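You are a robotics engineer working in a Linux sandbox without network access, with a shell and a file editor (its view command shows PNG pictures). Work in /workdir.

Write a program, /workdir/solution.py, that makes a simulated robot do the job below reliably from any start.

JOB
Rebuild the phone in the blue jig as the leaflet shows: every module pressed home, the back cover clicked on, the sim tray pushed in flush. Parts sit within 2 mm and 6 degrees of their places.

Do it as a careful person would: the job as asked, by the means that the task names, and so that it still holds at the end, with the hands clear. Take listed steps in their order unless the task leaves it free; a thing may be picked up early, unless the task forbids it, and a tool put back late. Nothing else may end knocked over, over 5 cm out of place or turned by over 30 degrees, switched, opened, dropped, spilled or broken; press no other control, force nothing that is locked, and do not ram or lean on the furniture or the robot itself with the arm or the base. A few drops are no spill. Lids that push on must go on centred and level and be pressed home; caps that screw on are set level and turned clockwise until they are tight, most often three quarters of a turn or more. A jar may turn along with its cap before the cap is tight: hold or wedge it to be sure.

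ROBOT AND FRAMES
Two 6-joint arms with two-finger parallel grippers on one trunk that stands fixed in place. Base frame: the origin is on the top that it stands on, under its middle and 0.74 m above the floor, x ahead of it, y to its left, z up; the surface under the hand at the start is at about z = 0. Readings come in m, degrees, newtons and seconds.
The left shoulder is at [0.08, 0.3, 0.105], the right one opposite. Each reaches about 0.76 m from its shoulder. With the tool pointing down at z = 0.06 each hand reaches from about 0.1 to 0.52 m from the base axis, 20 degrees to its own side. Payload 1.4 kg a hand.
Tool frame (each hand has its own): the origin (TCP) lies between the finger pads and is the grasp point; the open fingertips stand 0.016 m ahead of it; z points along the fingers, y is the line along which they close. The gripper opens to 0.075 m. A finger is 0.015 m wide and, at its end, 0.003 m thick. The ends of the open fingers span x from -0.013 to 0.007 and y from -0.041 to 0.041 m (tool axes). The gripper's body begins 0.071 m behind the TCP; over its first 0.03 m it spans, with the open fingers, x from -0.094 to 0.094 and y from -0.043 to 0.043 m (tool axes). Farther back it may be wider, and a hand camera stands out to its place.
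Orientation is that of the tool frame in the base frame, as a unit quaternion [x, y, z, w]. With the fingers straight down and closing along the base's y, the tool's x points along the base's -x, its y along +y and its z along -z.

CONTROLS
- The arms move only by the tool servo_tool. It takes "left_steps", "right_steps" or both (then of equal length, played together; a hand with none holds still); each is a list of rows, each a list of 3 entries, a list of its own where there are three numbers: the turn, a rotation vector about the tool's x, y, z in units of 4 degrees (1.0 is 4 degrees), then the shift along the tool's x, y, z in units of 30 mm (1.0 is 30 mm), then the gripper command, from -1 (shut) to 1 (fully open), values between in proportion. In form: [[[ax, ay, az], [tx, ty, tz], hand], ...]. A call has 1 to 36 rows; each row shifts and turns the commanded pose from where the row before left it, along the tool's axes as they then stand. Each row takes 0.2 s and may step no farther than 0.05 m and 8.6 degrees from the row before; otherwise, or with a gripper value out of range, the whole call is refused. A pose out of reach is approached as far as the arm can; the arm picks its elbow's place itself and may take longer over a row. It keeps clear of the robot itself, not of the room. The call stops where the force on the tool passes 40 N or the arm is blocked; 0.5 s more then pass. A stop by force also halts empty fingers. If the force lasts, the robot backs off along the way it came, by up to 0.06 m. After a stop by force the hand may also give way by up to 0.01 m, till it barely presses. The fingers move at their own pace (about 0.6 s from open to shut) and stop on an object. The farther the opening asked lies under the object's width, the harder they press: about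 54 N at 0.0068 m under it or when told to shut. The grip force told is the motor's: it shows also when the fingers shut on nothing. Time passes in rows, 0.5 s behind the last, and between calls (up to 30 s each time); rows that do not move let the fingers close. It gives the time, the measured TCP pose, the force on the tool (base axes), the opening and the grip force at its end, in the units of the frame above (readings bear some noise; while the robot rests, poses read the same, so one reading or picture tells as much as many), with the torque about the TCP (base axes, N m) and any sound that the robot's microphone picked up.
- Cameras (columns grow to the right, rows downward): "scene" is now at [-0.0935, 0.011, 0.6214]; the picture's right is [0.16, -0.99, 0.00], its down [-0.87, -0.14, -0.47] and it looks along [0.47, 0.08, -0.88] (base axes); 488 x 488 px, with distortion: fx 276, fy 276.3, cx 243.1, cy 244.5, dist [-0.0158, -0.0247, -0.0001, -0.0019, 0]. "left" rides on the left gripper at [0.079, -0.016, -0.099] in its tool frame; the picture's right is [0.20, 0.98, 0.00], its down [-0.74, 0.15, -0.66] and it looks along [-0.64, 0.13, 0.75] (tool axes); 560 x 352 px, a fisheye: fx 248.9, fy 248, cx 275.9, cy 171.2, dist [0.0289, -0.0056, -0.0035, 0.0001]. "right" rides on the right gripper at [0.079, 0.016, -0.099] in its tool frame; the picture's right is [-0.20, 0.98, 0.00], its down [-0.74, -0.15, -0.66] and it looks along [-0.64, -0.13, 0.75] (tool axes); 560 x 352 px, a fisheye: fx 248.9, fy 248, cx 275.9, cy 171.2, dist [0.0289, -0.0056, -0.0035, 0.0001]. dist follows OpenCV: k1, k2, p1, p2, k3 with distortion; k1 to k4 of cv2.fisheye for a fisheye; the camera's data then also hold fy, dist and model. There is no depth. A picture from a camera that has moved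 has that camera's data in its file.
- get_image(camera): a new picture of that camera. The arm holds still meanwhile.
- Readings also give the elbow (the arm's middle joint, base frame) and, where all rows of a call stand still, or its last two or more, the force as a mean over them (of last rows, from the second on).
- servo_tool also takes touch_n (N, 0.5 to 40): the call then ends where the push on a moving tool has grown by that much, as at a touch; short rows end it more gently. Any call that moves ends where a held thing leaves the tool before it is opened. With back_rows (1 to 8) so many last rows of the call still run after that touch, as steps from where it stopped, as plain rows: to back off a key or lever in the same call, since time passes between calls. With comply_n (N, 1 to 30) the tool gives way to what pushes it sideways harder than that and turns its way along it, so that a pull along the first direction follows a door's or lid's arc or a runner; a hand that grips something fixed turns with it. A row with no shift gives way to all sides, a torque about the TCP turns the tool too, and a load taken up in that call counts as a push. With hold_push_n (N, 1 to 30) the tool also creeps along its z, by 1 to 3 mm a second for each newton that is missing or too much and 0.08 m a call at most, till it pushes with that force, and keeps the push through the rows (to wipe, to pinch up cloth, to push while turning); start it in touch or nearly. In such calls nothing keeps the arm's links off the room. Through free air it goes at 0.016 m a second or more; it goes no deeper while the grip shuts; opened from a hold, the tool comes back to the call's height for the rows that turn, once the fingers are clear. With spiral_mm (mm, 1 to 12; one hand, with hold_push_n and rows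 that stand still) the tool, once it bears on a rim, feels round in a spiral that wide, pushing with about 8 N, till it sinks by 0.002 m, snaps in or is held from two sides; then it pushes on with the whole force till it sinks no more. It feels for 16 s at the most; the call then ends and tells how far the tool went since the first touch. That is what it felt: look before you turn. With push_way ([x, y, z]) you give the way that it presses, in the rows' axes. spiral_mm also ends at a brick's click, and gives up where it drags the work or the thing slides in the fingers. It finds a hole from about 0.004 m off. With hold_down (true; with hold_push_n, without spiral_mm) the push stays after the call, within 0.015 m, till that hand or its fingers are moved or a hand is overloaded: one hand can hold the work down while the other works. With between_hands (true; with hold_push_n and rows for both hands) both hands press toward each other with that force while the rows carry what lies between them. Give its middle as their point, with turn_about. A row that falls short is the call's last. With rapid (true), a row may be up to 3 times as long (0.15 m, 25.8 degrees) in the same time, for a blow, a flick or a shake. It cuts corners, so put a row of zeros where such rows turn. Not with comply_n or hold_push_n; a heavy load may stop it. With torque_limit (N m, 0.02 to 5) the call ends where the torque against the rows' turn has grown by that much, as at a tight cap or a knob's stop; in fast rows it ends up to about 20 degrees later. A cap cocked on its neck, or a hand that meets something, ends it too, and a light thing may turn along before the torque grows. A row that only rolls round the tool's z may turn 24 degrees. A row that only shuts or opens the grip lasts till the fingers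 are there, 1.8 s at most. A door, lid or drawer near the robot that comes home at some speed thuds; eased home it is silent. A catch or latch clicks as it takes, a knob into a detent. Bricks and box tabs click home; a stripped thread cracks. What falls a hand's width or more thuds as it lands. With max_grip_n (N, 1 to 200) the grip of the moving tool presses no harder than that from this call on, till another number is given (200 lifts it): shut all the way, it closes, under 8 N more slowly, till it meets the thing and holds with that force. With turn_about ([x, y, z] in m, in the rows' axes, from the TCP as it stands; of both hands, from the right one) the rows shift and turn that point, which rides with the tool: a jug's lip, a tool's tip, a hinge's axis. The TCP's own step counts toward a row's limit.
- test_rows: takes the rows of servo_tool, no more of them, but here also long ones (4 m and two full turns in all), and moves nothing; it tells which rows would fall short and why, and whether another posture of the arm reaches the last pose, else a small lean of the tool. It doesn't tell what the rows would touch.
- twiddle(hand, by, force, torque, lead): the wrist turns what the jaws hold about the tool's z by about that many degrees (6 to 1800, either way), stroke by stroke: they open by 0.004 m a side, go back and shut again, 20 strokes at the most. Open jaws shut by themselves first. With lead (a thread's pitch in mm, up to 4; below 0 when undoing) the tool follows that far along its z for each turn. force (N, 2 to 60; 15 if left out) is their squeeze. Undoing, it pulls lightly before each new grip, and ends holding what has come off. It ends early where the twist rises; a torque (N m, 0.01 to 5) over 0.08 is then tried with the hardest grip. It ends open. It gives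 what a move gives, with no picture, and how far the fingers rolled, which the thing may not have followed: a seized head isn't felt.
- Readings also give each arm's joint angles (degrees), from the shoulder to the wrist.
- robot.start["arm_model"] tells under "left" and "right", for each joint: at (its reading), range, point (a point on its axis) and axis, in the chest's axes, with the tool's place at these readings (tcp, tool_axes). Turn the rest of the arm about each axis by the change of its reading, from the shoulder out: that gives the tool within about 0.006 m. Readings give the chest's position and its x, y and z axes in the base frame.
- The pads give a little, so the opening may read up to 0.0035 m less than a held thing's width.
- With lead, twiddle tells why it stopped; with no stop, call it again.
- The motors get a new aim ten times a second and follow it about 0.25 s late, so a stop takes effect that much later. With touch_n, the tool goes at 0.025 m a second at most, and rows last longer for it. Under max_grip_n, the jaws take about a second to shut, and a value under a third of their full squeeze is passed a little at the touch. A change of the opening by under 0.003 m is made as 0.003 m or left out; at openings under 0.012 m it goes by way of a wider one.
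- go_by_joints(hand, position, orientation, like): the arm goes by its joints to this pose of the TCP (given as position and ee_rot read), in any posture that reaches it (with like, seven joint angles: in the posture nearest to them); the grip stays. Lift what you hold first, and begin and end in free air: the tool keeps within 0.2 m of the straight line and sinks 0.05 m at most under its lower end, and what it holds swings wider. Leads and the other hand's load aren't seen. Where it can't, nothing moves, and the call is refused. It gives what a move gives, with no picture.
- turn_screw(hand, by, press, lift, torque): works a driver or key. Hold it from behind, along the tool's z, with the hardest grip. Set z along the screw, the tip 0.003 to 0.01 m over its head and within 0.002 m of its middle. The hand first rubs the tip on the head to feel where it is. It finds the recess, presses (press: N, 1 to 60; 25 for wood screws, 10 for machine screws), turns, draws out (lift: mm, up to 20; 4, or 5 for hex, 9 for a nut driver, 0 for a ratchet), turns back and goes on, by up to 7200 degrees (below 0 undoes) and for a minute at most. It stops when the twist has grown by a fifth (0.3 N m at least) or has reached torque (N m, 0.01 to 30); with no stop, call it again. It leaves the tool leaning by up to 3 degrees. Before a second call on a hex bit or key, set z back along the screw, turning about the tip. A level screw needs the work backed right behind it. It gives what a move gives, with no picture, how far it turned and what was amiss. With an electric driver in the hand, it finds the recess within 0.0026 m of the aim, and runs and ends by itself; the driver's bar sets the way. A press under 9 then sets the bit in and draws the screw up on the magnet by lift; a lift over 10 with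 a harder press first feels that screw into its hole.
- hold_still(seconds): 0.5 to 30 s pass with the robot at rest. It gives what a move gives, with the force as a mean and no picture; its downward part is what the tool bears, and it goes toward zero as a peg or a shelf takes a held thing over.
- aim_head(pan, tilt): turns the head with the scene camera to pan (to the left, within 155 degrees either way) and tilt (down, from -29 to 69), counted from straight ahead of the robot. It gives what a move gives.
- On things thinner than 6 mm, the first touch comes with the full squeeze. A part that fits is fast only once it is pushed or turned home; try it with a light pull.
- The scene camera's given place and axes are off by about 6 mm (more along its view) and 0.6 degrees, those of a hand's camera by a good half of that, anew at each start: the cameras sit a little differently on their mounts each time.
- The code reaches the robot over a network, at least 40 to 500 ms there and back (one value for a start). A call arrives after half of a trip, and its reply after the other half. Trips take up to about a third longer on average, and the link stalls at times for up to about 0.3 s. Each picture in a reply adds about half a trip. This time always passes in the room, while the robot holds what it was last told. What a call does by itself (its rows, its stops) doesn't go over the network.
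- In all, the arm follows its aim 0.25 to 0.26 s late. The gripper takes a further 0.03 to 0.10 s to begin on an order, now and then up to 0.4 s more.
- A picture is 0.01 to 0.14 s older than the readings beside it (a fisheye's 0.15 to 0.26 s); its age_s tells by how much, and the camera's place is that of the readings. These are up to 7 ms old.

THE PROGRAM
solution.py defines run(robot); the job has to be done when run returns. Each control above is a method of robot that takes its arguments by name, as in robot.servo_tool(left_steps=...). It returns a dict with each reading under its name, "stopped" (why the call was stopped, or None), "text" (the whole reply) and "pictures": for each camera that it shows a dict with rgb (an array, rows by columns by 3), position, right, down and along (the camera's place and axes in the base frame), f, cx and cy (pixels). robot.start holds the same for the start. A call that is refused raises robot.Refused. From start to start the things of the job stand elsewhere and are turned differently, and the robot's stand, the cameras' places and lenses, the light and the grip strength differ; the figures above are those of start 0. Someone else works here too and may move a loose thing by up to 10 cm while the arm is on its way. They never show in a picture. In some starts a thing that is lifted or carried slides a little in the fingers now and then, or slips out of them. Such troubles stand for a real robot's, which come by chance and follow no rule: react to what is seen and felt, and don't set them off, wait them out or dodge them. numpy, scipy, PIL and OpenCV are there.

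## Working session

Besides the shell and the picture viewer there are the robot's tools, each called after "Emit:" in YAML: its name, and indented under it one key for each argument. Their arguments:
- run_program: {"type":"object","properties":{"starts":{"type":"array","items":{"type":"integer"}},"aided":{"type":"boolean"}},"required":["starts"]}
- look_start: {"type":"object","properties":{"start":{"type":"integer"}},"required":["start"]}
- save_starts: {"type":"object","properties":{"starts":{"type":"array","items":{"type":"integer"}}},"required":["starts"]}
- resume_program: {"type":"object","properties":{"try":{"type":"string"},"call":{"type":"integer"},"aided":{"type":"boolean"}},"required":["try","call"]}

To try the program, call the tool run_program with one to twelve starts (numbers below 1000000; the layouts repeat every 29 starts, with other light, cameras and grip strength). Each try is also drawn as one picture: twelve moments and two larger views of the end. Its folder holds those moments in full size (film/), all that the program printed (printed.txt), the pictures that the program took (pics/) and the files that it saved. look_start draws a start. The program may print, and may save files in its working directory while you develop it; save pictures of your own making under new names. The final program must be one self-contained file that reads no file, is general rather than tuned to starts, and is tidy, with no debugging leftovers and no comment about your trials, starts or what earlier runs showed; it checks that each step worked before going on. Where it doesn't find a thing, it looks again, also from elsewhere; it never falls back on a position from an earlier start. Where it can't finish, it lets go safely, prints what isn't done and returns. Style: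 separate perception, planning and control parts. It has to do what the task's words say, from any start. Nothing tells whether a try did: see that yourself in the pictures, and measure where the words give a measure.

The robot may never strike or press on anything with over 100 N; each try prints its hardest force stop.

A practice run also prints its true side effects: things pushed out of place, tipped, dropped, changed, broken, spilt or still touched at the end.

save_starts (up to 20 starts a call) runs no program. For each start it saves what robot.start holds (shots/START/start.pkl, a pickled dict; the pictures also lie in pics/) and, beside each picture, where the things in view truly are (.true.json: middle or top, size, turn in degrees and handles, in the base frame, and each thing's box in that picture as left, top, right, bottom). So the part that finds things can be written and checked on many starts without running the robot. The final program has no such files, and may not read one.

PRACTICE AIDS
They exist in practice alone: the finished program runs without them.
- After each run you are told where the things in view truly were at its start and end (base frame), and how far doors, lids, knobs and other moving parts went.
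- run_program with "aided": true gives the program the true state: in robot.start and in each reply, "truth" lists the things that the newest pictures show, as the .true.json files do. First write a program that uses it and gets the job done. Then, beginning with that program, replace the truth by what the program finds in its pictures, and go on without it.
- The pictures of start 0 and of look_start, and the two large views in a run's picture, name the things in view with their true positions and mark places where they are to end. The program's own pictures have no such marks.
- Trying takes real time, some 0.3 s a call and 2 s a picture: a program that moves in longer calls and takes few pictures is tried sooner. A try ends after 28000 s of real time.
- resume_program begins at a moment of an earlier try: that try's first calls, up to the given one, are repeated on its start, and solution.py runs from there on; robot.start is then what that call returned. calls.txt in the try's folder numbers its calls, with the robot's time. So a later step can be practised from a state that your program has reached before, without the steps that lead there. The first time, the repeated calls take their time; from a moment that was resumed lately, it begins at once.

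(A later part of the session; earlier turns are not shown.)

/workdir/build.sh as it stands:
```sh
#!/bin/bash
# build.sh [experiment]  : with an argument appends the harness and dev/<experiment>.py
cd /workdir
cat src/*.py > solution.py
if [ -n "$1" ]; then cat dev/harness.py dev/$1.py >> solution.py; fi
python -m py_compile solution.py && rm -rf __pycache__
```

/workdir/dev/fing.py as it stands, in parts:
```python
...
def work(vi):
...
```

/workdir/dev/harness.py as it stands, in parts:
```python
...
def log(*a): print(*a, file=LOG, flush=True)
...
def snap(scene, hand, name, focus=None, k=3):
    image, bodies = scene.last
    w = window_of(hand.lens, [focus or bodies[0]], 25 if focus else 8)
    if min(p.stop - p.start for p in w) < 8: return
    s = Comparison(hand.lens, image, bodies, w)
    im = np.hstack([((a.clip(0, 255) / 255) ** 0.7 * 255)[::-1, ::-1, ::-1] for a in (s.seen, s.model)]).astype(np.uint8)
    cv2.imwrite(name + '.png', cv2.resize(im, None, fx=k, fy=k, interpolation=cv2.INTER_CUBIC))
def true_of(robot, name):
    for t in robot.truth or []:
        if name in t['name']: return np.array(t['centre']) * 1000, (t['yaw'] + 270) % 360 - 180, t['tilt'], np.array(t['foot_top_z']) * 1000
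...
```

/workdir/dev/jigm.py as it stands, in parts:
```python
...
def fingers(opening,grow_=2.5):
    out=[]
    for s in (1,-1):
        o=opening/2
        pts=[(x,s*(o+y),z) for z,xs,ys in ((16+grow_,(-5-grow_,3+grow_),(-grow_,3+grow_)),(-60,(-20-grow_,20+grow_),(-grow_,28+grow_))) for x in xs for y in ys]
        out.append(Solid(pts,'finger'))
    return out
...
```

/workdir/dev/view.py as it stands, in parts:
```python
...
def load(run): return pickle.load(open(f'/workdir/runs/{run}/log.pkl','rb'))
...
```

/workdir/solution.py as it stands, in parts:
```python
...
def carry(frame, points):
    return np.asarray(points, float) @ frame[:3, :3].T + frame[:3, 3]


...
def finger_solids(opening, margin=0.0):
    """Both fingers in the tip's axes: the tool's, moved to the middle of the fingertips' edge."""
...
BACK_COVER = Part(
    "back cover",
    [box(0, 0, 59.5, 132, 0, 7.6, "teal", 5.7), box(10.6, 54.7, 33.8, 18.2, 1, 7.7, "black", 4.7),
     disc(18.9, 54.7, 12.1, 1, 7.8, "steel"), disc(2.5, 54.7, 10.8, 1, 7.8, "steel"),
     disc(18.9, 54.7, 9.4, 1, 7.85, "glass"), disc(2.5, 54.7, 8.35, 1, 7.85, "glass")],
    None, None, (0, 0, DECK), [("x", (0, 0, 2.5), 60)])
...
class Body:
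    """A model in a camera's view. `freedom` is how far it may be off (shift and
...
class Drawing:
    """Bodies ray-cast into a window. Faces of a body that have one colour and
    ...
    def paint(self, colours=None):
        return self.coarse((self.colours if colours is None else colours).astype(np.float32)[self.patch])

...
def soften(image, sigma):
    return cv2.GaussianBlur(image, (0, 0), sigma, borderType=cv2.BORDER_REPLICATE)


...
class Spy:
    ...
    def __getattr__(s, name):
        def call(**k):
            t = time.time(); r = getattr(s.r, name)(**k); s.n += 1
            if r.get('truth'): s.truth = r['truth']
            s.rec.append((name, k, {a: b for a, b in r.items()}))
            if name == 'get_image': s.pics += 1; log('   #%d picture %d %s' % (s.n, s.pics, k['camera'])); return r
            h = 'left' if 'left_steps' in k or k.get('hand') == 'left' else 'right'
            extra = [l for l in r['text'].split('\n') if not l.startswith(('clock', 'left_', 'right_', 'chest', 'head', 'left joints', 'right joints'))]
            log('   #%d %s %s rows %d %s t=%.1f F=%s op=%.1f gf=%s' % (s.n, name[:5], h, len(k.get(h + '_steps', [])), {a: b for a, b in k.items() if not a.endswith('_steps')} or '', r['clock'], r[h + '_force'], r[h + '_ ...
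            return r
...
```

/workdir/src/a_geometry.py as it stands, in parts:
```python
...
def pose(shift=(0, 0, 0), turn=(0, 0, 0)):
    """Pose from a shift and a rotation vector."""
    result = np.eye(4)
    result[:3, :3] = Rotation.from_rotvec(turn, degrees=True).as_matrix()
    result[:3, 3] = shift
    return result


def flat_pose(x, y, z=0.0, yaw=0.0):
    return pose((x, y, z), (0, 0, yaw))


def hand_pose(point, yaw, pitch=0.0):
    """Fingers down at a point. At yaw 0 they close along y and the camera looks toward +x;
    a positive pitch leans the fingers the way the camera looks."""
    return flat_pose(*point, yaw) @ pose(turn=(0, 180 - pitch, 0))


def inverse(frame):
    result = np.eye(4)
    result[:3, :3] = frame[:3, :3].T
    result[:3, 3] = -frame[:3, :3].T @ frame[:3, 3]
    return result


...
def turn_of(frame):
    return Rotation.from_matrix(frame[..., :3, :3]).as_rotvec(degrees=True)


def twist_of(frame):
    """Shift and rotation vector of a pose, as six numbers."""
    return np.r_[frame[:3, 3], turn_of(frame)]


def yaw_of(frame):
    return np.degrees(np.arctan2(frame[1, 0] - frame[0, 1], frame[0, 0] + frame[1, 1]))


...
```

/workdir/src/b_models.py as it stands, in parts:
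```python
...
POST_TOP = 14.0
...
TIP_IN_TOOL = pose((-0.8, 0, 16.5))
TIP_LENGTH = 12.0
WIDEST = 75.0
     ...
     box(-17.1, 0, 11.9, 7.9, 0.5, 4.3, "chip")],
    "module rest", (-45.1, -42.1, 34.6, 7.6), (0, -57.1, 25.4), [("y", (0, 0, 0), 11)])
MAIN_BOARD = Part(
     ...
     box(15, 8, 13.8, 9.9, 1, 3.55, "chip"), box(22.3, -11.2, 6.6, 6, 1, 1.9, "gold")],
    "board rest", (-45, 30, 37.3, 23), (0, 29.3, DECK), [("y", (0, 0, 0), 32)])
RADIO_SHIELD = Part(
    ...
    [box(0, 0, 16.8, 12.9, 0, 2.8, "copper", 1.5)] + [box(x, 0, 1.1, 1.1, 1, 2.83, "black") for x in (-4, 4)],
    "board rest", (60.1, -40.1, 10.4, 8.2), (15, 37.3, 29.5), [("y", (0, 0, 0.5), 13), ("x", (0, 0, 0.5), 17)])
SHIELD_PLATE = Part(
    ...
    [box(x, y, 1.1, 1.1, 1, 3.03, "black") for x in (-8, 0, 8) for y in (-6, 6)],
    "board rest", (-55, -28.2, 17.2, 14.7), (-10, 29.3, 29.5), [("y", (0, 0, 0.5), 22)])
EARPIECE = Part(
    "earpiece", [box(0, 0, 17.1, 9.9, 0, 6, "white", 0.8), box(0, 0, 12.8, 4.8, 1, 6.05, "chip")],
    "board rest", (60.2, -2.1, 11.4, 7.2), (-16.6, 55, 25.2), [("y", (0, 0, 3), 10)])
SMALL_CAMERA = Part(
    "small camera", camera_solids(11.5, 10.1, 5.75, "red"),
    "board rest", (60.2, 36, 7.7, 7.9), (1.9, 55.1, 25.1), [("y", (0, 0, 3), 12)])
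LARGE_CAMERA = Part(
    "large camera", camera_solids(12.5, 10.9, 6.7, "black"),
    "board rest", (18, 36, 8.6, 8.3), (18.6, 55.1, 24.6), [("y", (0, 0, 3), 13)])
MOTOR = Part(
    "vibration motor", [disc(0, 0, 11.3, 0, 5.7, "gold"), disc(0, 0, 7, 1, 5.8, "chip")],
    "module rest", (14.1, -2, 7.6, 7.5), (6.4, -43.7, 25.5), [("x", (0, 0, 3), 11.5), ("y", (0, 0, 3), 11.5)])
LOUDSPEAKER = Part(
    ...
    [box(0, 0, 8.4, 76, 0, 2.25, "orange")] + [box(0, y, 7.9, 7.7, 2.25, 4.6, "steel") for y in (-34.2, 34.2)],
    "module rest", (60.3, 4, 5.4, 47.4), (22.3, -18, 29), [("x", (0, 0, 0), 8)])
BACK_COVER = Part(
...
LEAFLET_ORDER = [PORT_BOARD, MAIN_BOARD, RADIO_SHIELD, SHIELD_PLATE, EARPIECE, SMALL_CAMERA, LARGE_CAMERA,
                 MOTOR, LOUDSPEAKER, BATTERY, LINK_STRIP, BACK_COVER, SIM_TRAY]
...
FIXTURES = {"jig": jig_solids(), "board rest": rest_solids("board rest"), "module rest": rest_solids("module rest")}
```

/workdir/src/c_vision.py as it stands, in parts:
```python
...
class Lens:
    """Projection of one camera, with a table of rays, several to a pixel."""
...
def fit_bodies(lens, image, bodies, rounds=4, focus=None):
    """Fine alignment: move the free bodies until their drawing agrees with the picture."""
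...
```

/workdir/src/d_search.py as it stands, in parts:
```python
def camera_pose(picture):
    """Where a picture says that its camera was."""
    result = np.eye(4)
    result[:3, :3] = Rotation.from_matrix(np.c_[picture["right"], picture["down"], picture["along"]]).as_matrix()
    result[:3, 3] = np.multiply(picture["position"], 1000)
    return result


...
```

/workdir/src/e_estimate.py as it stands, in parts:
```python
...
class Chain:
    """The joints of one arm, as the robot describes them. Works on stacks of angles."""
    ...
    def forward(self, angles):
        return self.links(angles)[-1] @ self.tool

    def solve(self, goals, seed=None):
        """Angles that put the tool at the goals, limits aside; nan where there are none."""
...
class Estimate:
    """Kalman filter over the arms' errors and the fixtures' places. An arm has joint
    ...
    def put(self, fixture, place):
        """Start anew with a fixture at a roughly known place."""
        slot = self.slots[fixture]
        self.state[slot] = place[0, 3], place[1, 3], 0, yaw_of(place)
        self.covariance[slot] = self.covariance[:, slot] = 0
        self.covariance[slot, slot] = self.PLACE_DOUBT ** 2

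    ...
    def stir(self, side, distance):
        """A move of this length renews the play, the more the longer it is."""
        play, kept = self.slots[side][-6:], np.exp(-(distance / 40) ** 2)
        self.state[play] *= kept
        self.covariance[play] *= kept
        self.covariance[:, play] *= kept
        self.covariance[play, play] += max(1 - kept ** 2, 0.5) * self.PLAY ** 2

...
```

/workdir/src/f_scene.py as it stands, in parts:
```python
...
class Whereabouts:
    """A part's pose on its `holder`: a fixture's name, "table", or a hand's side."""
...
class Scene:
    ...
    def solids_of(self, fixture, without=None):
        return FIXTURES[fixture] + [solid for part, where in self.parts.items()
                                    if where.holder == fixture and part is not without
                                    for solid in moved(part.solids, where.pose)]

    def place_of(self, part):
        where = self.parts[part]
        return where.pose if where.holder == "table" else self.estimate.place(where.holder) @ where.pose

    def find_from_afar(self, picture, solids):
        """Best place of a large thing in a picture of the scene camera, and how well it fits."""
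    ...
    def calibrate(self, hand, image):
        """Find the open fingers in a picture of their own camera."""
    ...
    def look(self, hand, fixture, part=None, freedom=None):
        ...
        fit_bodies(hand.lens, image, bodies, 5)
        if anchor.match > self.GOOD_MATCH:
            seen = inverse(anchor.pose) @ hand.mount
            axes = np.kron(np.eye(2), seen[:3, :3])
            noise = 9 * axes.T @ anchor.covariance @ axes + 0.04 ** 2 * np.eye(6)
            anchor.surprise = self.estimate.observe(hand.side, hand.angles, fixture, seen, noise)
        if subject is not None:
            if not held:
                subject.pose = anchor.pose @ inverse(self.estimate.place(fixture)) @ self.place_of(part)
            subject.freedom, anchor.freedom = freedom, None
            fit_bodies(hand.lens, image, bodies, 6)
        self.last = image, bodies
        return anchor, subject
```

View /workdir/pics/t25.png

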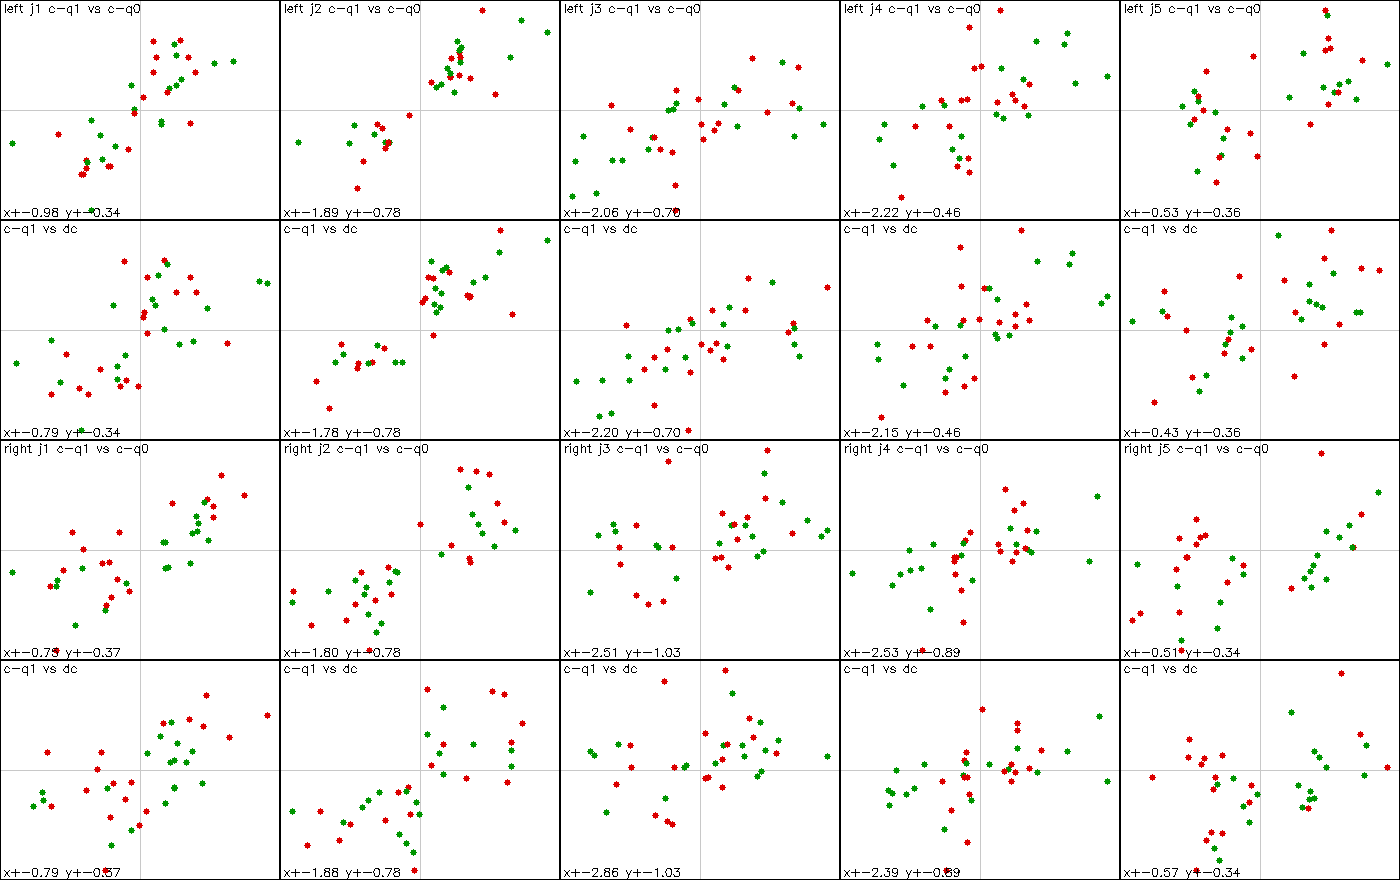

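```bash
cd /workdir && cat > src/h_control.py <<'EOF'


# ----------------------------------------------------------------------------
# Control: one hand, moved in true coordinates.
# ----------------------------------------------------------------------------

class Hand:
    """The soft joints trail their command by a `slack`, which is tracked and allowed for.
    The first joint, which bears no weight, also trails its motor by some backlash."""

    ROWS_PER_CALL = 36
    BACKLASH = 0.13
    USUAL_SLACK = np.array([0.24, 0.3, 0.15, 0.1, 0.07, 0.08])
    MOST_SLACK = np.array([0.7, 1.0, 1.0, 0.8, 0.5, 0.5])

    def __init__(self, robot, side, estimate):
        self.robot, self.side, self.estimate = robot, side, estimate
        self.chain = estimate.chains[side]
        self._read(robot.start, robot.start[f"{side}_joint angles"][0])
        self.slack = np.zeros(6)
        picture = robot.start["pictures"][side]
        self.lens = Lens(picture)
        self.mount = inverse(camera_pose(picture)) @ self.chain.forward(self.angles) @ TIP_IN_TOOL
        self.asked_opening = self.opening

    def _read(self, reply, swing):
        tool = np.eye(4)
        tool[:3, :3] = Rotation.from_quat(reply[f"{self.side}_ee_rot"]).as_matrix()
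        tool[:3, 3] = np.multiply(reply[f"{self.side}_position"], 1000)
        self.angles = self.chain.solve(tool, np.array(reply[f"{self.side}_joint angles"])[self.chain.used])
        self.angles[0] += np.clip(swing - self.angles[0], -self.BACKLASH, self.BACKLASH)
        self.opening = reply[f"{self.side}_opening"] * 1000
        self.force = np.array(reply[f"{self.side}_force"])
        self.reply = reply

    @property
    def tip(self):
        return self.estimate.tip(self.side, self.angles)

    @property
    def camera(self):
        return self.tip @ inverse(self.mount)

    def picture(self):
        return self.robot.get_image(camera=self.side)["pictures"][self.side]["rgb"].astype(np.float32)

    def _play(self, commands, **options):
        """Run through joint commands, one to a row. Returns why it stopped early, if it did."""
        grip = float(np.clip(2 * self.asked_opening / WIDEST - 1, -1, 1))
        for first in range(0, len(commands), self.ROWS_PER_CALL):
            batch = commands[first:first + self.ROWS_PER_CALL]
            tools = self.chain.forward(np.array([self.angles + self.slack, *batch]))
            rows = [[(turn_of(step) / 4).tolist(), (step[:3, 3] / 30).tolist(), grip]
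                    for step in np.linalg.inv(tools[:-1]) @ tools[1:]]
            swing = self.angles[0]
            for command in batch:
                swing = np.clip(swing, command[0] - 3 * self.BACKLASH, command[0] + 3 * self.BACKLASH)
            self._read(self.robot.servo_tool(**{f"{self.side}_steps": rows}, **options), swing)
            if self.reply["stopped"] or "out of reach" in self.reply["text"]:
                self.slack = np.zeros(6)
                return self.reply["stopped"] or "out of reach"
            self.slack = batch[-1] - self.angles
        return None

    def _path(self, tips, pace):
        """Joint angles along straight lines, turning the way that the joints allow."""
        ends = self.estimate.angles(self.side, tips)
        if np.isnan(ends).any():
            raise Trouble(f"the {self.side} hand cannot reach so far")
        path = [self.angles]
        for end in ends:
            samples = self.chain.forward(np.linspace(path[-1], end, 9))
            turn = 8 * np.linalg.norm(turn_of(np.linalg.inv(samples[:-1]) @ samples[1:]), axis=1).max()
            here, there = samples[[0, -1], :3, 3]
            count = int(max(np.linalg.norm(there - here) / pace, turn / 7)) + 1
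            line = self.chain.forward(np.linspace(path[-1], end, count + 1))
            line[:, :3, 3] = np.linspace(here, there, count + 1)
            path += list(self.chain.solve(line[1:], np.linspace(path[-1], end, count + 1)[1:]))
        return np.array(path)

    def _lead(self, path):
        """Commands for a path: each joint is led by the slack that its direction takes."""
        slack, commands = self.slack.clip(-self.MOST_SLACK, self.MOST_SLACK), []
        for before, angles in zip(path, path[1:]):
            change = angles - before
            slack = slack + (np.sign(change) * self.USUAL_SLACK - slack) * np.minimum(abs(change) / 0.08, 1)
            commands.append(angles + slack)
        return commands

    def move(self, *tips, opening=None, pace=30.0, free=True, **options):
        """Move through true tip poses. Returns why it stopped early, if it did.
        A move through `free` air also corrects the tracked slack."""
        if opening is not None:
            self.asked_opening = opening
        step = twist_of(inverse(self.tip) @ tips[-1])
        self.estimate.stir(self.side, np.linalg.norm(step[:3]) + 2 * np.linalg.norm(step[3:]))
        path = self._path(tips, pace)
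        commands = self._lead(path)
        stopped = self._play(commands + commands[-1:], **options)
        if free and not stopped:
            self.slack += 0.3 * (commands[-1] - path[-1] - self.slack)
            self.slack = self.slack.clip(-self.MOST_SLACK, self.MOST_SLACK)
        return stopped

    def miss(self, goal):
        """How far the tip is off a goal: sideways, and in height."""
        offset = self.tip[:3, 3] - goal[:3, 3]
        return np.linalg.norm(offset[:2]), abs(offset[2])

    def settle(self, goal, tolerance, tries=6, **options):
        """Move to a goal and correct by the readings until it is met (sideways, and in height)."""
        for _ in range(tries):
            if self.move(goal, **options) or np.less(self.miss(goal), tolerance).all():
                break
        return np.less(self.miss(goal), tolerance).all()

    def grip(self, opening, force=None, rows=1):
        self.asked_opening = opening
        self._play([self.angles + self.slack] * rows, **({} if force is None else {"max_grip_n": force}))
EOF
git -C /workdir status >/dev/null 2>&1 || true; rm src/g_control.py
cat > src/g_plan.py <<'EOF'


# ----------------------------------------------------------------------------
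# Planning: which hand takes a part, and how.
# ----------------------------------------------------------------------------

class Trouble(Exception):
    """A step did not work."""


TRAVEL_HEIGHT = 52.0
LEAST_ROOM = 3.0


def raised(frame, height):
    return pose((0, 0, height)) @ frame


def at_height(frame, height):
    return raised(frame, height - frame[2, 3])


@dataclass
class Grasp:
    """A hand, its tip's pose in a part's frame, and the part's width between the fingers."""
    side: str
    pose: np.ndarray
    width: float
    cost: float


def leaning_pose(point, yaw, pitch):
    """Tip pose whose lower corner is at the point's height."""
    return raised(hand_pose(point, yaw, pitch), 0.4 * TIP_LENGTH * abs(np.sin(np.radians(pitch))))


def strain(estimate, side, tips):
    """Cost of working at each set of tip poses; infinite where one is out of reach,
    at its own height or at that of travel."""
    tips = np.array([[[tip, at_height(tip, max(TRAVEL_HEIGHT, tip[2, 3]))] for tip in row] for row in tips])
    angles = estimate.angles(side, tips)
    room = estimate.chains[side].room(angles).min((1, 2))
    stretch = np.nan_to_num(np.clip(85 - angles[..., 2], 0, None)).max((1, 2))
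    return np.where(room < LEAST_ROOM, np.inf, 0.15 * stretch + np.clip(8 - room, 0, None))


def grasps(estimate, part, places):
    """The ways to hold a part at all of these places, best first."""
    ways = [(leaning_pose(point, yaw, pitch), width, 6 * rank + 0.8 * abs(pitch))
            for rank, (axis, point, width) in enumerate(part.grips)
            for yaw in {"y": (0, 180), "x": (90, -90)}[axis]
            for pitch in (0, 5, -5, 10, -10, 15, -15, 20, -20)]
    found = []
    for side in estimate.chains:
        costs = strain(estimate, side, [[place @ way[0] for place in places] for way in ways])
        found += [Grasp(side, tip, width, cost + extra) for (tip, width, cost), extra in zip(ways, costs) if extra < np.inf]
    return sorted(found, key=lambda grasp: grasp.cost)
EOF
python - <<'EOF'
import re
p='/workdir/src/b_models.py'; s=open(p).read()
for a,b in [('[("y", (0, 0, 0), 11)]','[("y", (0, 0, -1.2), 11)]'),('[("y", (0, 0, 0), 32)]','[("y", (0, 0, -1.2), 32)]'),
 ('[("y", (0, 0, 0.5), 13), ("x", (0, 0, 0.5), 17)]','[("y", (0, 0, 0), 13), ("x", (0, 0, 0), 17)]'),('[("y", (0, 0, 0.5), 22)]','[("y", (0, 0, 0), 22)]'),
 ('[("y", (0, 0, 3), 10)]','[("y", (0, 0, 2.5), 10)]'),('(1.9, 55.1, 25.1), [("y", (0, 0, 3), 12)]','(1.9, 55.1, 25.1), [("y", (0, 0, 2), 12), ("x", (0, 0, 2), 12)]'),
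 ('[("y", (0, 0, 3), 13)]','[("y", (0, 0, 2), 13), ("x", (0, 0, 2), 13)]'),('[("x", (0, 0, 3), 11.5), ("y", (0, 0, 3), 11.5)]','[("y", (0, 0, 2.5), 11.5), ("x", (0, 0, 2.5), 11.5)]'),
 ('[("x", (0, 0, 0), 8)]','[("x", (0, 0, -0.5), 8)]')]:
    assert a in s,a; s=s.replace(a,b)
open(p,'w').write(s)
p='/workdir/src/f_scene.py'; s=open(p).read()
s=s.replace('''            fit_bodies(hand.lens, image, bodies, 6)
        self.last''','''            fit_bodies(hand.lens, image, bodies, 6)
            if subject.match > self.GOOD_MATCH:
                where.pose = inverse(hand.mount if held else anchor.pose) @ subject.pose
        self.last''')
s=s.replace("subject.pose = anchor.pose @ inverse(self.estimate.place(fixture)) @ self.place_of(part)","subject.pose = anchor.pose @ where.pose")
open(p,'w').write(s)
EOF
cat > src/i_job.py <<'EOF'


# ----------------------------------------------------------------------------
# Control: the steps of the job.
# ----------------------------------------------------------------------------

LYING = (1.5, 1.5, 0.02, 0.05, 0.05, 4)
HELD = (0.7, 0.7, 0.12, 1.5, 1.5, 2)
LANDED = (1.5, 1.5, 1.5, 5, 5, 5)


class Job:
    def __init__(self, robot):
        self.robot = robot
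        start = robot.start
        self.estimate = Estimate({side: Chain(start["arm_model"][side], start["chest position"]) for side in ("left", "right")})
        self.scene = Scene(robot, self.estimate)
        self.hands = {side: Hand(robot, side, self.estimate) for side in self.estimate.chains}
        self.busy = None

    def survey(self):
        for name in FIXTURES:
            place, match = self.scene.find_from_afar(self.robot.start["pictures"]["scene"], self.scene.solids_of(name))
            self.estimate.put(name, place)
        for hand in self.hands.values():
            self.scene.calibrate(hand, self.robot.start["pictures"][hand.side]["rgb"].astype(np.float32))

    def seat(self, part):
        return self.estimate.place("jig") @ flat_pose(*part.seat)

    def take_turn(self, side):
        """Clear the other hand out of the way."""
        for other in self.hands.values():
            if other.side != side and self.busy != side:
                self.travel(other, hand_pose((230, np.sign(other.chain.points[0, 1]) * 350, 110), 0))
        self.busy = side
        return self.hands[side]

    def travel(self, hand, goal, opening=None):
        """Up, over and down to a goal."""
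        route = [at_height(tip, max(tip[2, 3], TRAVEL_HEIGHT)) for tip in (hand.tip, goal)]
        route = route[hand.tip[2, 3] > TRAVEL_HEIGHT - 3:] + [goal] * bool(goal[2, 3] < TRAVEL_HEIGHT)
        if hand.move(*route, opening=opening):
            raise Trouble(f"the {hand.side} hand was stopped on its way")

    def align(self, hand, goal, look, tolerance, tries=4):
        """Move and look in turns until the hand is at a goal, which the looks may shift."""
        for _ in range(tries):
            hand.settle(goal(), np.multiply(tolerance, 0.7), pace=6)
            look()
            if np.less(hand.miss(goal()), tolerance).all():
                return True
        return False

    def pick(self, part, grasp):
        hand, where = self.take_turn(grasp.side), self.scene.parts[part]
        fixture = where.holder

        def goal():
            return self.scene.place_of(part) @ grasp.pose

        def look():
            return self.scene.look(hand, fixture, part, LYING)

        above = part.size[2] - grasp.pose[2, 3]
        self.travel(hand, at_height(goal(), TRAVEL_HEIGHT), grasp.width + 8)
        look()
        hand.move(raised(goal(), above + 6))
        look()
        self.align(hand, goal, look, (0.9, 0.6))
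        hand.grip(0, 15, 4)
        anchor, subject = look()
        self.scene.parts[part] = Whereabouts(hand.side, inverse(hand.mount) @ subject.pose)
        hand.move(raised(hand.tip, 12), pace=6)
        return hand

    def place(self, hand, part, grasp):
        where = self.scene.parts[part]

        def goal(height):
            return raised(self.seat(part), height) @ inverse(where.pose)

        def look():
            return self.scene.look(hand, "jig", part, HELD)

        self.travel(hand, at_height(goal(0), TRAVEL_HEIGHT - 5))
        look()
        hover = max(part.seat[2] + 2.5, 31.5, 32 - grasp.pose[2, 3]) - part.seat[2]
        hand.move(goal(hover + 4))
        look()
        self.align(hand, lambda: goal(hover), look, (0.5, 1.0))
        hand.move(goal(-4), pace=2, free=False)
        look()
        hand.grip(grasp.width + 4)
        self.scene.parts[part] = Whereabouts("jig", flat_pose(*part.seat))
        hand.move(raised(hand.tip, 12), pace=6)
        self.scene.look(hand, "jig", part, LANDED)

    def press(self, hand, part, grasp):
        def goal():
            return self.seat(part) @ pose((0, 0, part.size[2] + 4 - grasp.pose[2, 3])) @ grasp.pose

        hand.move(raised(goal(), 3), opening=0)
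        self.align(hand, goal, lambda: self.scene.look(hand, "jig"), (0.9, 1.5))
        for force in (6, 6, 6, 6, 6):
            hand.move(raised(hand.tip, -60), pace=4, free=False, touch_n=force)
            self.scene.look(hand, "jig")
        hand.move(raised(hand.tip, 15), pace=8, opening=grasp.width + 8)
        self.scene.look(hand, "jig", part, LANDED)

    def fit_in(self, part):
        grasp = grasps(self.estimate, part, [self.scene.place_of(part), self.seat(part)])[0]
        hand = self.pick(part, grasp)
        self.place(hand, part, grasp)
        self.press(hand, part, grasp)
EOF
cat >> dev/harness.py <<'EOF'
def instrument(job, robot, snaps=True):
    S = job.scene; E = job.estimate; old = S.look; count = [0]
    def look(hand, fixture, part=None, freedom=None, **k):
        t = time.time(); before = hand.tip; a, b = old(hand, fixture, part, freedom, **k); count[0] += 1
        msg = 'L%d %s m%.2f s%.1f jump %s tip %s' % (robot.pics, fixture, a.match, getattr(a, 'surprise', -1), (hand.tip - before)[:3, 3], (inverse(E.place(fixture)) @ hand.tip)[:3, 3])
        if b is not None and b.covariance is not None:
            ref = flat_pose(*part.seat) if fixture == 'jig' else flat_pose(*part.post[:2], POST_TOP) if part.post else np.eye(4)
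            msg += ' | %s m%.2f px%d rel %s' % (part.name, b.match, b.pixels, twist_of(inverse(a.pose @ ref) @ b.pose))
            if S.parts[part].holder == hand.side: msg += ' tip-in-part %s' % inverse(S.parts[part].pose)[:3, 3]
        log(msg)
        if snaps and b is not None: snap(S, hand, 'L%03d' % robot.pics, b)
        return a, b
    S.look = look
    for name in [n for n in vars(Job) if not n.startswith('_') and n not in ('seat', 'travel', 'align', 'take_turn') and callable(vars(Job)[n])]:
        def wrapped(*a, _f=getattr(job, name), _n=name, **k):
            log('==', _n, *[getattr(x, 'name', None) or (x.side + ' yaw %.0f' % yaw_of(x.pose @ pose(turn=(0, 180, 0))) + ' cost %.1f' % x.cost if isinstance(x, Grasp) else '') for x in a]); return _f(*a, **k)
        setattr(job, name, wrapped)
EOF
cat > dev/exp4.py <<'EOF'
def main(robot):
    job = Job(robot); instrument(job, robot); job.survey()
    for part in LEAFLET_ORDER[:4]:
        job.fit_in(part); log('TRUE', true_of(robot, part.name))
EOF
./build.sh exp4
```

```text
(no output)
```

Emit:
run_program:
  starts: [2]
  aided: true

```text
start 2: the program crashed; ended at 0 s after 0 calls; force stops 0; side effects: none; picture: runs/010_start2/film.png
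truly, at the start (base frame, m): earpiece middle [0.297, 0.223, 0.017], turned -86.0 degrees; vibration motor middle [0.234, -0.192, 0.017], turned -76.0 degrees; phone battery middle [0.169, -0.181, 0.017], turned -76.0 degrees; loaded sim tray middle [0.241, 0.193, 0.015], turned -86.0 degrees; main board middle [0.19, 0.247, 0.016], turned -86.0 degrees; shield plate middle [0.184, 0.189, 0.015], turned -86.0 degrees; radio shield middle [0.299, 0.185, 0.015], turned -86.0 degrees; large camera middle [0.252, 0.258, 0.018], turned -86.0 degrees; small camera middle [0.294, 0.261, 0.018], turned -86.0 degrees; port board middle [0.187, -0.245, 0.016], turned -76.0 degrees; loudspeaker middle [0.244, -0.23, 0.017], turned -76.0 degrees; link strip middle [0.277, -0.174, 0.017], turned -76.0 degrees; back cover middle [0.44, -0.028, 0.004], turned 59.0 degrees; thumb nut middle [0.418, 0.39, 0.015], turned 90.0 degrees; beeper middle [0.362, 0.394, 0.014], turned -90.0 degrees; coin battery middle [0.332, 0.394, 0.016], turned -90.0 degrees
truly, at the end (base frame, m): earpiece middle [0.297, 0.223, 0.017], turned -86.0 degrees; vibration motor middle [0.234, -0.192, 0.017], turned -76.0 degrees; phone battery middle [0.169, -0.181, 0.017], turned -76.0 degrees; loaded sim tray middle [0.241, 0.193, 0.015], turned -86.0 degrees; main board middle [0.19, 0.247, 0.016], turned -86.0 degrees; shield plate middle [0.184, 0.189, 0.015], turned -86.0 degrees; radio shield middle [0.299, 0.185, 0.015], turned -86.0 degrees; large camera middle [0.252, 0.258, 0.018], turned -86.0 degrees; small camera middle [0.294, 0.261, 0.018], turned -86.0 degrees; port board middle [0.187, -0.245, 0.016], turned -76.0 degrees; loudspeaker middle [0.244, -0.23, 0.017], turned -76.0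 degrees; link strip middle [0.277, -0.174, 0.017], turned -76.0 degrees; back cover middle [0.44, -0.028, 0.004], turned 59.0 degrees; thumb nut middle [0.418, 0.39, 0.015], turned 90.0 degrees; beeper middle [0.362, 0.394, 0.014], turned -90.0 degrees; coin battery middle [0.332, 0.394, 0.016], turned -90.0 degrees
Traceback (most recent call last):
  File "solution.py", line 1181, in run
    try: main(robot)
         ~~~~^^^^^^^
  File "solution.py", line 1203, in main
    job.fit_in(part); log('TRUE', true_of(robot, part.name))
    ~~~~~~~~~~^^^^^^
  File "solution.py", line 1198, in wrapped
    log('==', _n, *[getattr(x, 'name', None) or (x.side + ' yaw %.0f' % yaw_of(x.pose @ pose(turn=(0, 180, 0))) + ' cost %.1f' % x.cost if isinstance(x, Grasp) else '') for x in a]); return _f(*a, **k)
                                                                                                                                                                                              ~~^^^^^^^^^
  File "solution.py", line 1146, in fit_in
    hand = self.pick(part, grasp)
  File "solution.py", line 1198, in wrapped
    log('==', _n, *[getattr(x, 'name', None) or (x.side + ' yaw %.0f' % yaw_of(x.pose @ pose(turn=(0, 180, 0))) + ' cost %.1f' % x.cost if isinstance(x, Grasp) else '') for x in a]); return _f(*a, **k)
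                                                                                                                                                                                              ~~^^^^^^^^^
  File "solution.py", line 1089, in pick
    hand, where = self.take_turn(grasp.side), self.scene.parts[part]
                  ~~~~~~~~~~~~~~^^^^^^^^^^^^
  File "solution.py", line 1068, in take_turn
    self.travel(other, hand_pose((230, np.sign(other.chain.points[0, 1]) * 350, 110), 0))
    ~~~~~~~~~~~^^^^^^^^^^^^^^^^^^^^^^^^^^^^^^^^^^^^^^^^^^^^^^^^^^^^^^^^^^^^^^^^^^^^^^^^^^
  File "solution.py", line 1075, in travel
    route = route[hand.tip[2, 3] > TRAVEL_HEIGHT - 3:] + [goal] * bool(goal[2, 3] < TRAVEL_HEIGHT)
            ~~~~~^^^^^^^^^^^^^^^^^^^^^^^^^^^^^^^^^^^^^
TypeError: slice indices must be integers or None or have an __index__ method
```

```bash
cd /workdir && python - <<'EOF'
p='/workdir/src/i_job.py'; s=open(p).read()
s=s.replace('''        route = [at_height(tip, max(tip[2, 3], TRAVEL_HEIGHT)) for tip in (hand.tip, goal)]
        route = route[hand.tip[2, 3] > TRAVEL_HEIGHT - 3:] + [goal] * bool(goal[2, 3] < TRAVEL_HEIGHT)
        if hand.move(*route, opening=opening):''','''        route = [at_height(tip, TRAVEL_HEIGHT) for tip in (hand.tip, goal) if tip[2, 3] < TRAVEL_HEIGHT - 3]
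        if hand.move(*route, goal, opening=opening):''')
open(p,'w').write(s)
EOF
cat > dev/mock.py <<'EOF'
"""Crude offline stand-in for the robot: perfect arms, my own renderer, no contact. usage: mock.py START [fast]"""
import sys, os, pickle, runpy, copy
import numpy as np
os.makedirs('/tmp/mock', exist_ok=True); os.chdir('/tmp/mock')
G = runpy.run_path('/workdir/solution.py'); G = G['run'].__globals__; globals().update({k: v for k, v in G.items() if not k.startswith('__')})
class Mock:
    class Refused(Exception): pass
    def __init__(s, n):
        s.start = st = pickle.load(open(f'/workdir/shots/{n}/start.pkl', 'rb')); lay = pickle.load(open('/workdir/dev/layouts.pkl', 'rb'))
        s.fix = {f: flat_pose(*lay[n, f][:2], 0, lay[n, f][2]) for f in FIXTURES}
        s.parts = {p: s.fix[p.rest] @ flat_pose(*p.post[:2], POST_TOP) for p in LEAFLET_ORDER if p.rest}
        c = [v for k, v in lay.items() if k[0] == n and 'cover' in k[1]][0]; s.parts[BACK_COVER] = flat_pose(c[0], c[1], 0, c[2])
        s.ch = {h: Chain(st['arm_model'][h], st['chest position']) for h in ('left', 'right')}; s.T = {}; s.q = {}; s.op = {}; s.held = {}; s.lens = {}; s.mount = {}; s.clock = 0
        for h in s.ch:
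            T = np.eye(4); T[:3, :3] = Rotation.from_quat(st[h + '_ee_rot']).as_matrix(); T[:3, 3] = np.array(st[h + '_position']) * 1000
            s.T[h] = T; s.q[h] = s.ch[h].solve(T); s.op[h] = 75; s.held[h] = None; s.lens[h] = Lens(st['pictures'][h])
            s.mount[h] = inverse(camera_pose(st['pictures'][h])) @ T @ TIP_IN_TOOL
            st['pictures'][h] = s.get_image(h)['pictures'][h]
    def reply(s, stopped=None, text=''):
        r = dict(stopped=stopped, text=text, clock=s.clock)
        for h in s.ch:
            q = np.zeros(7); q[s.ch[h].used] = s.q[h]
            r.update({h + '_position': s.T[h][:3, 3] / 1000, h + '_ee_rot': Rotation.from_matrix(s.T[h][:3, :3]).as_quat(), h + '_opening': s.op[h] / 1000, h + '_force': [0, 0, 0], h + '_grip_force': 0, h + '_joint angles': q})
        return r
    def servo_tool(s, **k):
        h = 'left' if 'left_steps' in k else 'right'; rows = k[h + '_steps']; assert 1 <= len(rows) <= 36; s.clock += 0.8
        for turn, shift, g in rows:
            assert np.linalg.norm(turn) * 4 <= 8.6 and np.linalg.norm(shift) * 30 <= 50, (turn, shift)
            T = s.T[h] @ pose(np.array(shift) * 30, np.array(turn) * 4); q = s.ch[h].solve(T, s.q[h]); s.clock += 0.2
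            if s.ch[h].room(q) < 0: print('OUT OF REACH', h, q); return s.reply(text='out of reach')
            tip = T @ TIP_IN_TOOL
            if 'touch_n' in k and tip[2, 3] < 31: return s.reply('touch', 'heard a click')
            s.T[h], s.q[h], want = T, q, (g + 1) * 37.5
            if s.held[h] is None and want < s.op[h] - 1:
                for p, P in s.parts.items():
                    for axis, point, w in p.grips:
                        if np.linalg.norm(carry(inverse(P), tip[:3, 3]) - point) < 3 and want < w <= s.op[h]: s.held[h] = p, inverse(tip) @ P, w
            if s.held[h] and want > s.held[h][2]:
                p = s.held[h][0]; s.held[h] = None; rel = inverse(s.fix['jig']) @ s.parts[p]
                if np.linalg.norm(rel[:2, 3] - p.seat[:2]) < 3: s.parts[p] = s.fix['jig'] @ flat_pose(*p.seat)
            s.op[h] = s.held[h][2] if s.held[h] else want
            if s.held[h]: s.parts[s.held[h][0]] = tip @ s.held[h][1]
        return s.reply()
    def get_image(s, camera):
        if camera == 'scene': return dict(pictures=dict(scene=s.start['pictures']['scene']), text='')
        V = s.mount[camera] @ inverse(s.T[camera] @ TIP_IN_TOOL); L = s.lens[camera]
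        B = [Body(FIXTURES[f], V @ P) for f, P in s.fix.items()] + [Body(p.solids, V @ P) for p, P in s.parts.items()]
        B = [b for b in B if b.pose[2, 3] > 40] + [Body(finger_solids(s.op[camera]), s.mount[camera])]
        im = soften(Drawing(L, B, (slice(0, L.height), slice(0, L.width))).paint(), 0.7) + np.random.normal(0, 2, (L.height, L.width, 3))
        return dict(pictures={camera: dict(s.start['pictures'][camera], rgb=im.clip(0, 255).astype(np.uint8))}, text='')
G['run'](Mock(int(sys.argv[1])))
EOF
./build.sh exp4 && time OMP_NUM_THREADS=1 python dev/mock.py 2 2>&1 | tail; grep -v "^   #" /tmp/mock/log.txt | head -30
```

```text
== survey
== fit_in port board
== pick port board right yaw 0 cost 0.4
L1 module rest m0.99 s0.1 jump [-0.1   0.12  0.15] tip [-46.22 -41.79  52.26] | port board m0.99 px1563 rel [-0.   -0.01 -0.    0.    0.   -0.  ]
L2 module rest m0.99 s1.7 jump [-0.17  0.56  0.02] tip [-45.55 -42.92  23.1 ] | port board m0.99 px1817 rel [ 0.   -0.01  0.    0.   -0.   -0.  ]
L3 module rest m0.99 s0.2 jump [-0.02  0.04  0.01] tip [-43.87 -42.13  14.3 ] | port board m0.99 px2005 rel [ 0.   -0.01  0.    0.   -0.   -0.  ]
L4 module rest m0.99 s0.1 jump [-0.01  0.01  0.  ] tip [-43.95 -42.23  14.21] | port board m0.99 px1999 rel [ 0.   -0.    0.    0.   -0.01 -0.  ]
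L5 module rest m0.99 s0.0 jump [ 0.   -0.   -0.01] tip [-43.95 -42.26  14.18] | port board m0.99 px2002 rel [ 0.    0.    0.    0.   -0.    0.01]
L6 module rest m0.99 s0.0 jump [-0. -0. -0.] tip [-43.96 -42.25  14.19] | port board m0.99 px2001 rel [-0. -0.  0.  0. -0. -0.]
L7 module rest m0.99 s0.1 jump [-0. -0.  0.] tip [-43.96 -42.25  14.19] | port board m0.99 px1315 rel [-0.01 -0.    0.    0.   -0.   -0.  ]
== place  port board right yaw 0 cost 0.4
L8 jig m0.99 s0.4 jump [-0.33 -0.43  1.04] tip [ -0.17 -57.15  44.61] | port board m0.99 px1333 rel [-1.32  0.09 19.01 -0.27  0.21  0.19] tip-in-part [ 1.14 -0.15  0.19]
L9 jig m0.99 s4.7 jump [ 0.21 -0.4  -0.04] tip [  2.14 -59.13  35.03] | port board m0.99 px1333 rel [ 1.03 -1.89  9.41 -0.07  0.32 -0.42] tip-in-part [ 1.13 -0.15  0.2 ]
L10 jig m0.99 s0.1 jump [ 0.02 -0.01  0.01] tip [  1.7  -57.78  32.14] | port board m0.99 px1336 rel [ 0.57 -0.53  6.55 -0.14  0.19 -0.15] tip-in-part [ 1.13 -0.15  0.2 ]
L11 jig m1.00 s0.0 jump [ 0.01 -0.01  0.  ] tip [  1.71 -57.83  32.05] | port board m0.99 px1336 rel [ 0.58 -0.58  6.44 -0.14  0.22 -0.15] tip-in-part [ 1.13 -0.15  0.21]
L12 jig m0.99 s0.1 jump [ 0.02 -0.02 -0.02] tip [  1.69 -57.83  32.03] | port board m0.99 px1335 rel [ 0.56 -0.57  6.43 -0.13  0.23 -0.14] tip-in-part [ 1.13 -0.15  0.2 ]
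L13 jig m0.99 s0.0 jump [ 0.01 -0.01  0.01] tip [  1.65 -57.8   32.06] | port board m0.99 px1335 rel [ 0.53 -0.54  6.45 -0.12  0.21 -0.11] tip-in-part [ 1.12 -0.15  0.21]
L14 jig m1.00 s4.9 jump [-0.21  1.76  0.01] tip [ -1.   -56.24  19.43] | port board m0.90 px2 rel [-2.17  1.03 -6.18 -0.21  0.16  0.23] tip-in-part [ 1.16 -0.16  0.21]
L15 jig m0.99 s0.5 jump [ 0.23 -0.18  0.01] tip [ -0.36 -55.87  34.07] | port board m0.99 px1028 rel [-0.03  0.03  0.04  0.16  0.05  0.  ]
== press  port board right yaw 0 cost 0.4
L16 jig m0.99 s1.8 jump [ 1.12 -1.05 -0.01] tip [  2.07 -58.04  36.46]
L17 jig m0.99 s0.1 jump [ 0.08 -0.07 -0.  ] tip [  1.12 -57.05  36.57]
L18 jig m0.99 s0.1 jump [ 0.07 -0.06 -0.01] tip [  1.12 -57.05  36.58]
L19 jig m0.99 s0.1 jump [ 0.07 -0.06  0.01] tip [  1.12 -57.04  36.59]
L20 jig m0.99 s1.8 jump [ 0.66 -0.75  0.01] tip [  1.11 -57.04  36.59]
L21 jig m0.99 s1.2 jump [ 0.42 -0.44  0.01] tip [  1.11 -57.04  36.59]
L22 jig m1.00 s0.9 jump [ 0.32 -0.3   0.01] tip [  1.12 -57.05  36.6 ]
L23 jig m0.99 s0.7 jump [ 0.24 -0.23  0.  ] tip [  1.12 -57.04  36.59]
L24 jig m0.99 s0.6 jump [ 0.2  -0.18 -0.  ] tip [  1.11 -57.04  36.59]
L25 jig m0.99 s1.1 jump [ 0.56 -0.44  0.02] tip [  1.73 -56.92  54.04] | port board m0.99 px933 rel [-0.02  0.01  0.03 -0.    0.01  0.01]
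real	0m34.527s
user	0m34.255s
sys	0m0.326s
```

```bash
cd /workdir && python - <<'EOF'
p='/workdir/dev/mock.py'; s=open(p).read()
s=s.replace("s.T[h] = T; s.q[h] = s.ch[h].solve(T);","s.T[h] = T; s.C[h] = T; s.q[h] = s.ch[h].solve(T); s.link[h] = s.q[h].copy();").replace("s.T = {};","s.T = {}; s.C = {}; s.link = {};")
s=s.replace("T = s.T[h] @ pose(np.array(shift)","T = s.C[h] @ pose(np.array(shift)")
s=s.replace("s.T[h], s.q[h], want = T, q, (g + 1) * 37.5","""s.C[h], want = T, (g + 1) * 37.5; b = np.array([.11, .3, .15, .1, .07, .08])
            s.q[h] = s.q[h].clip(q - b, q + b); s.link[h] = np.r_[np.clip(s.link[h][0], s.q[h][0] - .13, s.q[h][0] + .13), s.q[h][1:]]
            s.T[h] = s.ch[h].forward(s.q[h]); tip = s.ch[h].forward(s.link[h]) @ TIP_IN_TOOL""")
s=s.replace("inverse(s.T[camera] @ TIP_IN_TOOL)","inverse(s.ch[camera].forward(s.link[camera]) @ TIP_IN_TOOL)")
s=s.replace("if 'touch_n' in k and tip[2, 3] < 31: return","if 'touch_n' in k and tip[2, 3] < 31: s.C[h] = s.T[h]; return").replace("print('OUT OF REACH', h, q);","print('OUT OF REACH', h, q); s.C[h] = s.T[h];")
open(p,'w').write(s)
EOF
sed -i 's/LEAFLET_ORDER\[:4\]/LEAFLET_ORDER[:int(__import__("os").environ.get("N", 4))]/' dev/exp4.py; ./build.sh exp4 && N=1 OMP_NUM_THREADS=1 python dev/mock.py 2 2>&1 | tail; grep -v "^   #" /tmp/mock/log.txt | cut -c1-150 | head -12
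```

```text
== survey
== fit_in port board
== pick port board right yaw 0 cost 0.4
L1 module rest m0.99 s0.0 jump [-0.08  0.06  0.16] tip [-45.21 -42.06  52.16] | port board m0.99 px1577 rel [ 0.   -0.01 -0.    0.    0.   -0.01]
L2 module rest m0.99 s0.1 jump [ 0.09 -0.02 -0.  ] tip [-45.12 -42.08  24.3 ] | port board m0.99 px1867 rel [-0. -0. -0. -0.  0.  0.]
L3 module rest m0.99 s0.1 jump [-0.02 -0.02  0.01] tip [-45.11 -42.07  12.8 ] | port board m0.99 px1996 rel [-0. -0. -0. -0.  0. -0.]
L4 module rest m0.99 s0.1 jump [-0.01 -0.01  0.  ] tip [-45.11 -42.07  12.81] | port board m0.99 px1277 rel [ 0. -0. -0. -0.  0. -0.]
== place  port board right yaw 0 cost 0.4
L5 jig m0.99 s0.0 jump [-0.01  0.03 -0.08] tip [ -0.16 -57.01  46.93] | port board m0.98 px1289 rel [-0.14  0.07 22.71  0.02 -0.07  0.05] tip-in-part 
L6 jig m0.99 s0.1 jump [-0.01 -0.02  0.02] tip [ -0.15 -56.99  36.03] | port board m0.99 px1290 rel [-0.13  0.1  11.8   0.04  0.03  0.03] tip-in-part 
L7 jig m1.00 s0.0 jump [ 0.    0.01 -0.  ] tip [ -0.12 -56.97  32.06] | port board m0.99 px1291 rel [-0.09  0.1   7.82  0.08  0.01 -0.03] tip-in-part 
L8 jig m1.00 s0.0 jump [ 0.   -0.   -0.01] tip [  0.03 -57.13  20.23] | port board m0.99 px404 rel [ 0.06 -0.04 -4.01  0.02 -0.01  0.02] tip-in-part [
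```

Emit:
run_program:
  starts: [2]
  aided: true

```text
start 2: the program ran to its end; ended at 265 s after 238 calls; force stops 0; side effects: phone frame was pushed out of place; picture: runs/011_start2/film.png
truly, at the start (base frame, m): earpiece middle [0.297, 0.223, 0.017], turned -86.0 degrees; vibration motor middle [0.234, -0.192, 0.017], turned -76.0 degrees; phone battery middle [0.169, -0.181, 0.017], turned -76.0 degrees; loaded sim tray middle [0.241, 0.193, 0.015], turned -86.0 degrees; main board middle [0.19, 0.247, 0.016], turned -86.0 degrees; shield plate middle [0.184, 0.189, 0.015], turned -86.0 degrees; radio shield middle [0.299, 0.185, 0.015], turned -86.0 degrees; large camera middle [0.252, 0.258, 0.018], turned -86.0 degrees; small camera middle [0.294, 0.261, 0.018], turned -86.0 degrees; port board middle [0.187, -0.245, 0.016], turned -76.0 degrees; loudspeaker middle [0.244, -0.23, 0.017], turned -76.0 degrees; link strip middle [0.277, -0.174, 0.017], turned -76.0 degrees; back cover middle [0.44, -0.028, 0.004], turned 59.0 degrees; thumb nut middle [0.418, 0.39, 0.015], turned 90.0 degrees; beeper middle [0.362, 0.394, 0.014], turned -90.0 degrees; coin battery middle [0.332, 0.394, 0.016], turned -90.0 degrees
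truly, at the end (base frame, m): earpiece middle [0.297, 0.223, 0.017], turned -86.0 degrees; vibration motor middle [0.234, -0.192, 0.017], turned -76.0 degrees; phone battery middle [0.169, -0.181, 0.017], turned -76.0 degrees; loaded sim tray middle [0.241, 0.193, 0.015], turned -86.0 degrees; main board middle [0.318, 0.049, 0.024], turned -88.0 degrees; shield plate middle [0.31, 0.049, 0.027], turned -88.0 degrees; radio shield middle [0.332, 0.057, 0.026], turned -93.0 degrees; large camera middle [0.252, 0.258, 0.018], turned -86.0 degrees; small camera middle [0.294, 0.261, 0.018], turned -86.0 degrees; port board middle [0.187, -0.245, 0.016], turned -76.0 degrees; loudspeaker middle [0.244, -0.23, 0.017], turned -76.0 degrees; link strip middle [0.277, -0.174, 0.017], turned -76.0 degrees; back cover middle [0.44, -0.028, 0.004], turned 59.0 degrees; open phone frame middle [0.231, -0.336, 0.004], turned -78.0 degrees; board rest middle [0.237, 0.22, 0.008], turned -86.0 degrees; module rest middle [0.22, -0.193, 0.007], turned -76.0 degrees
```

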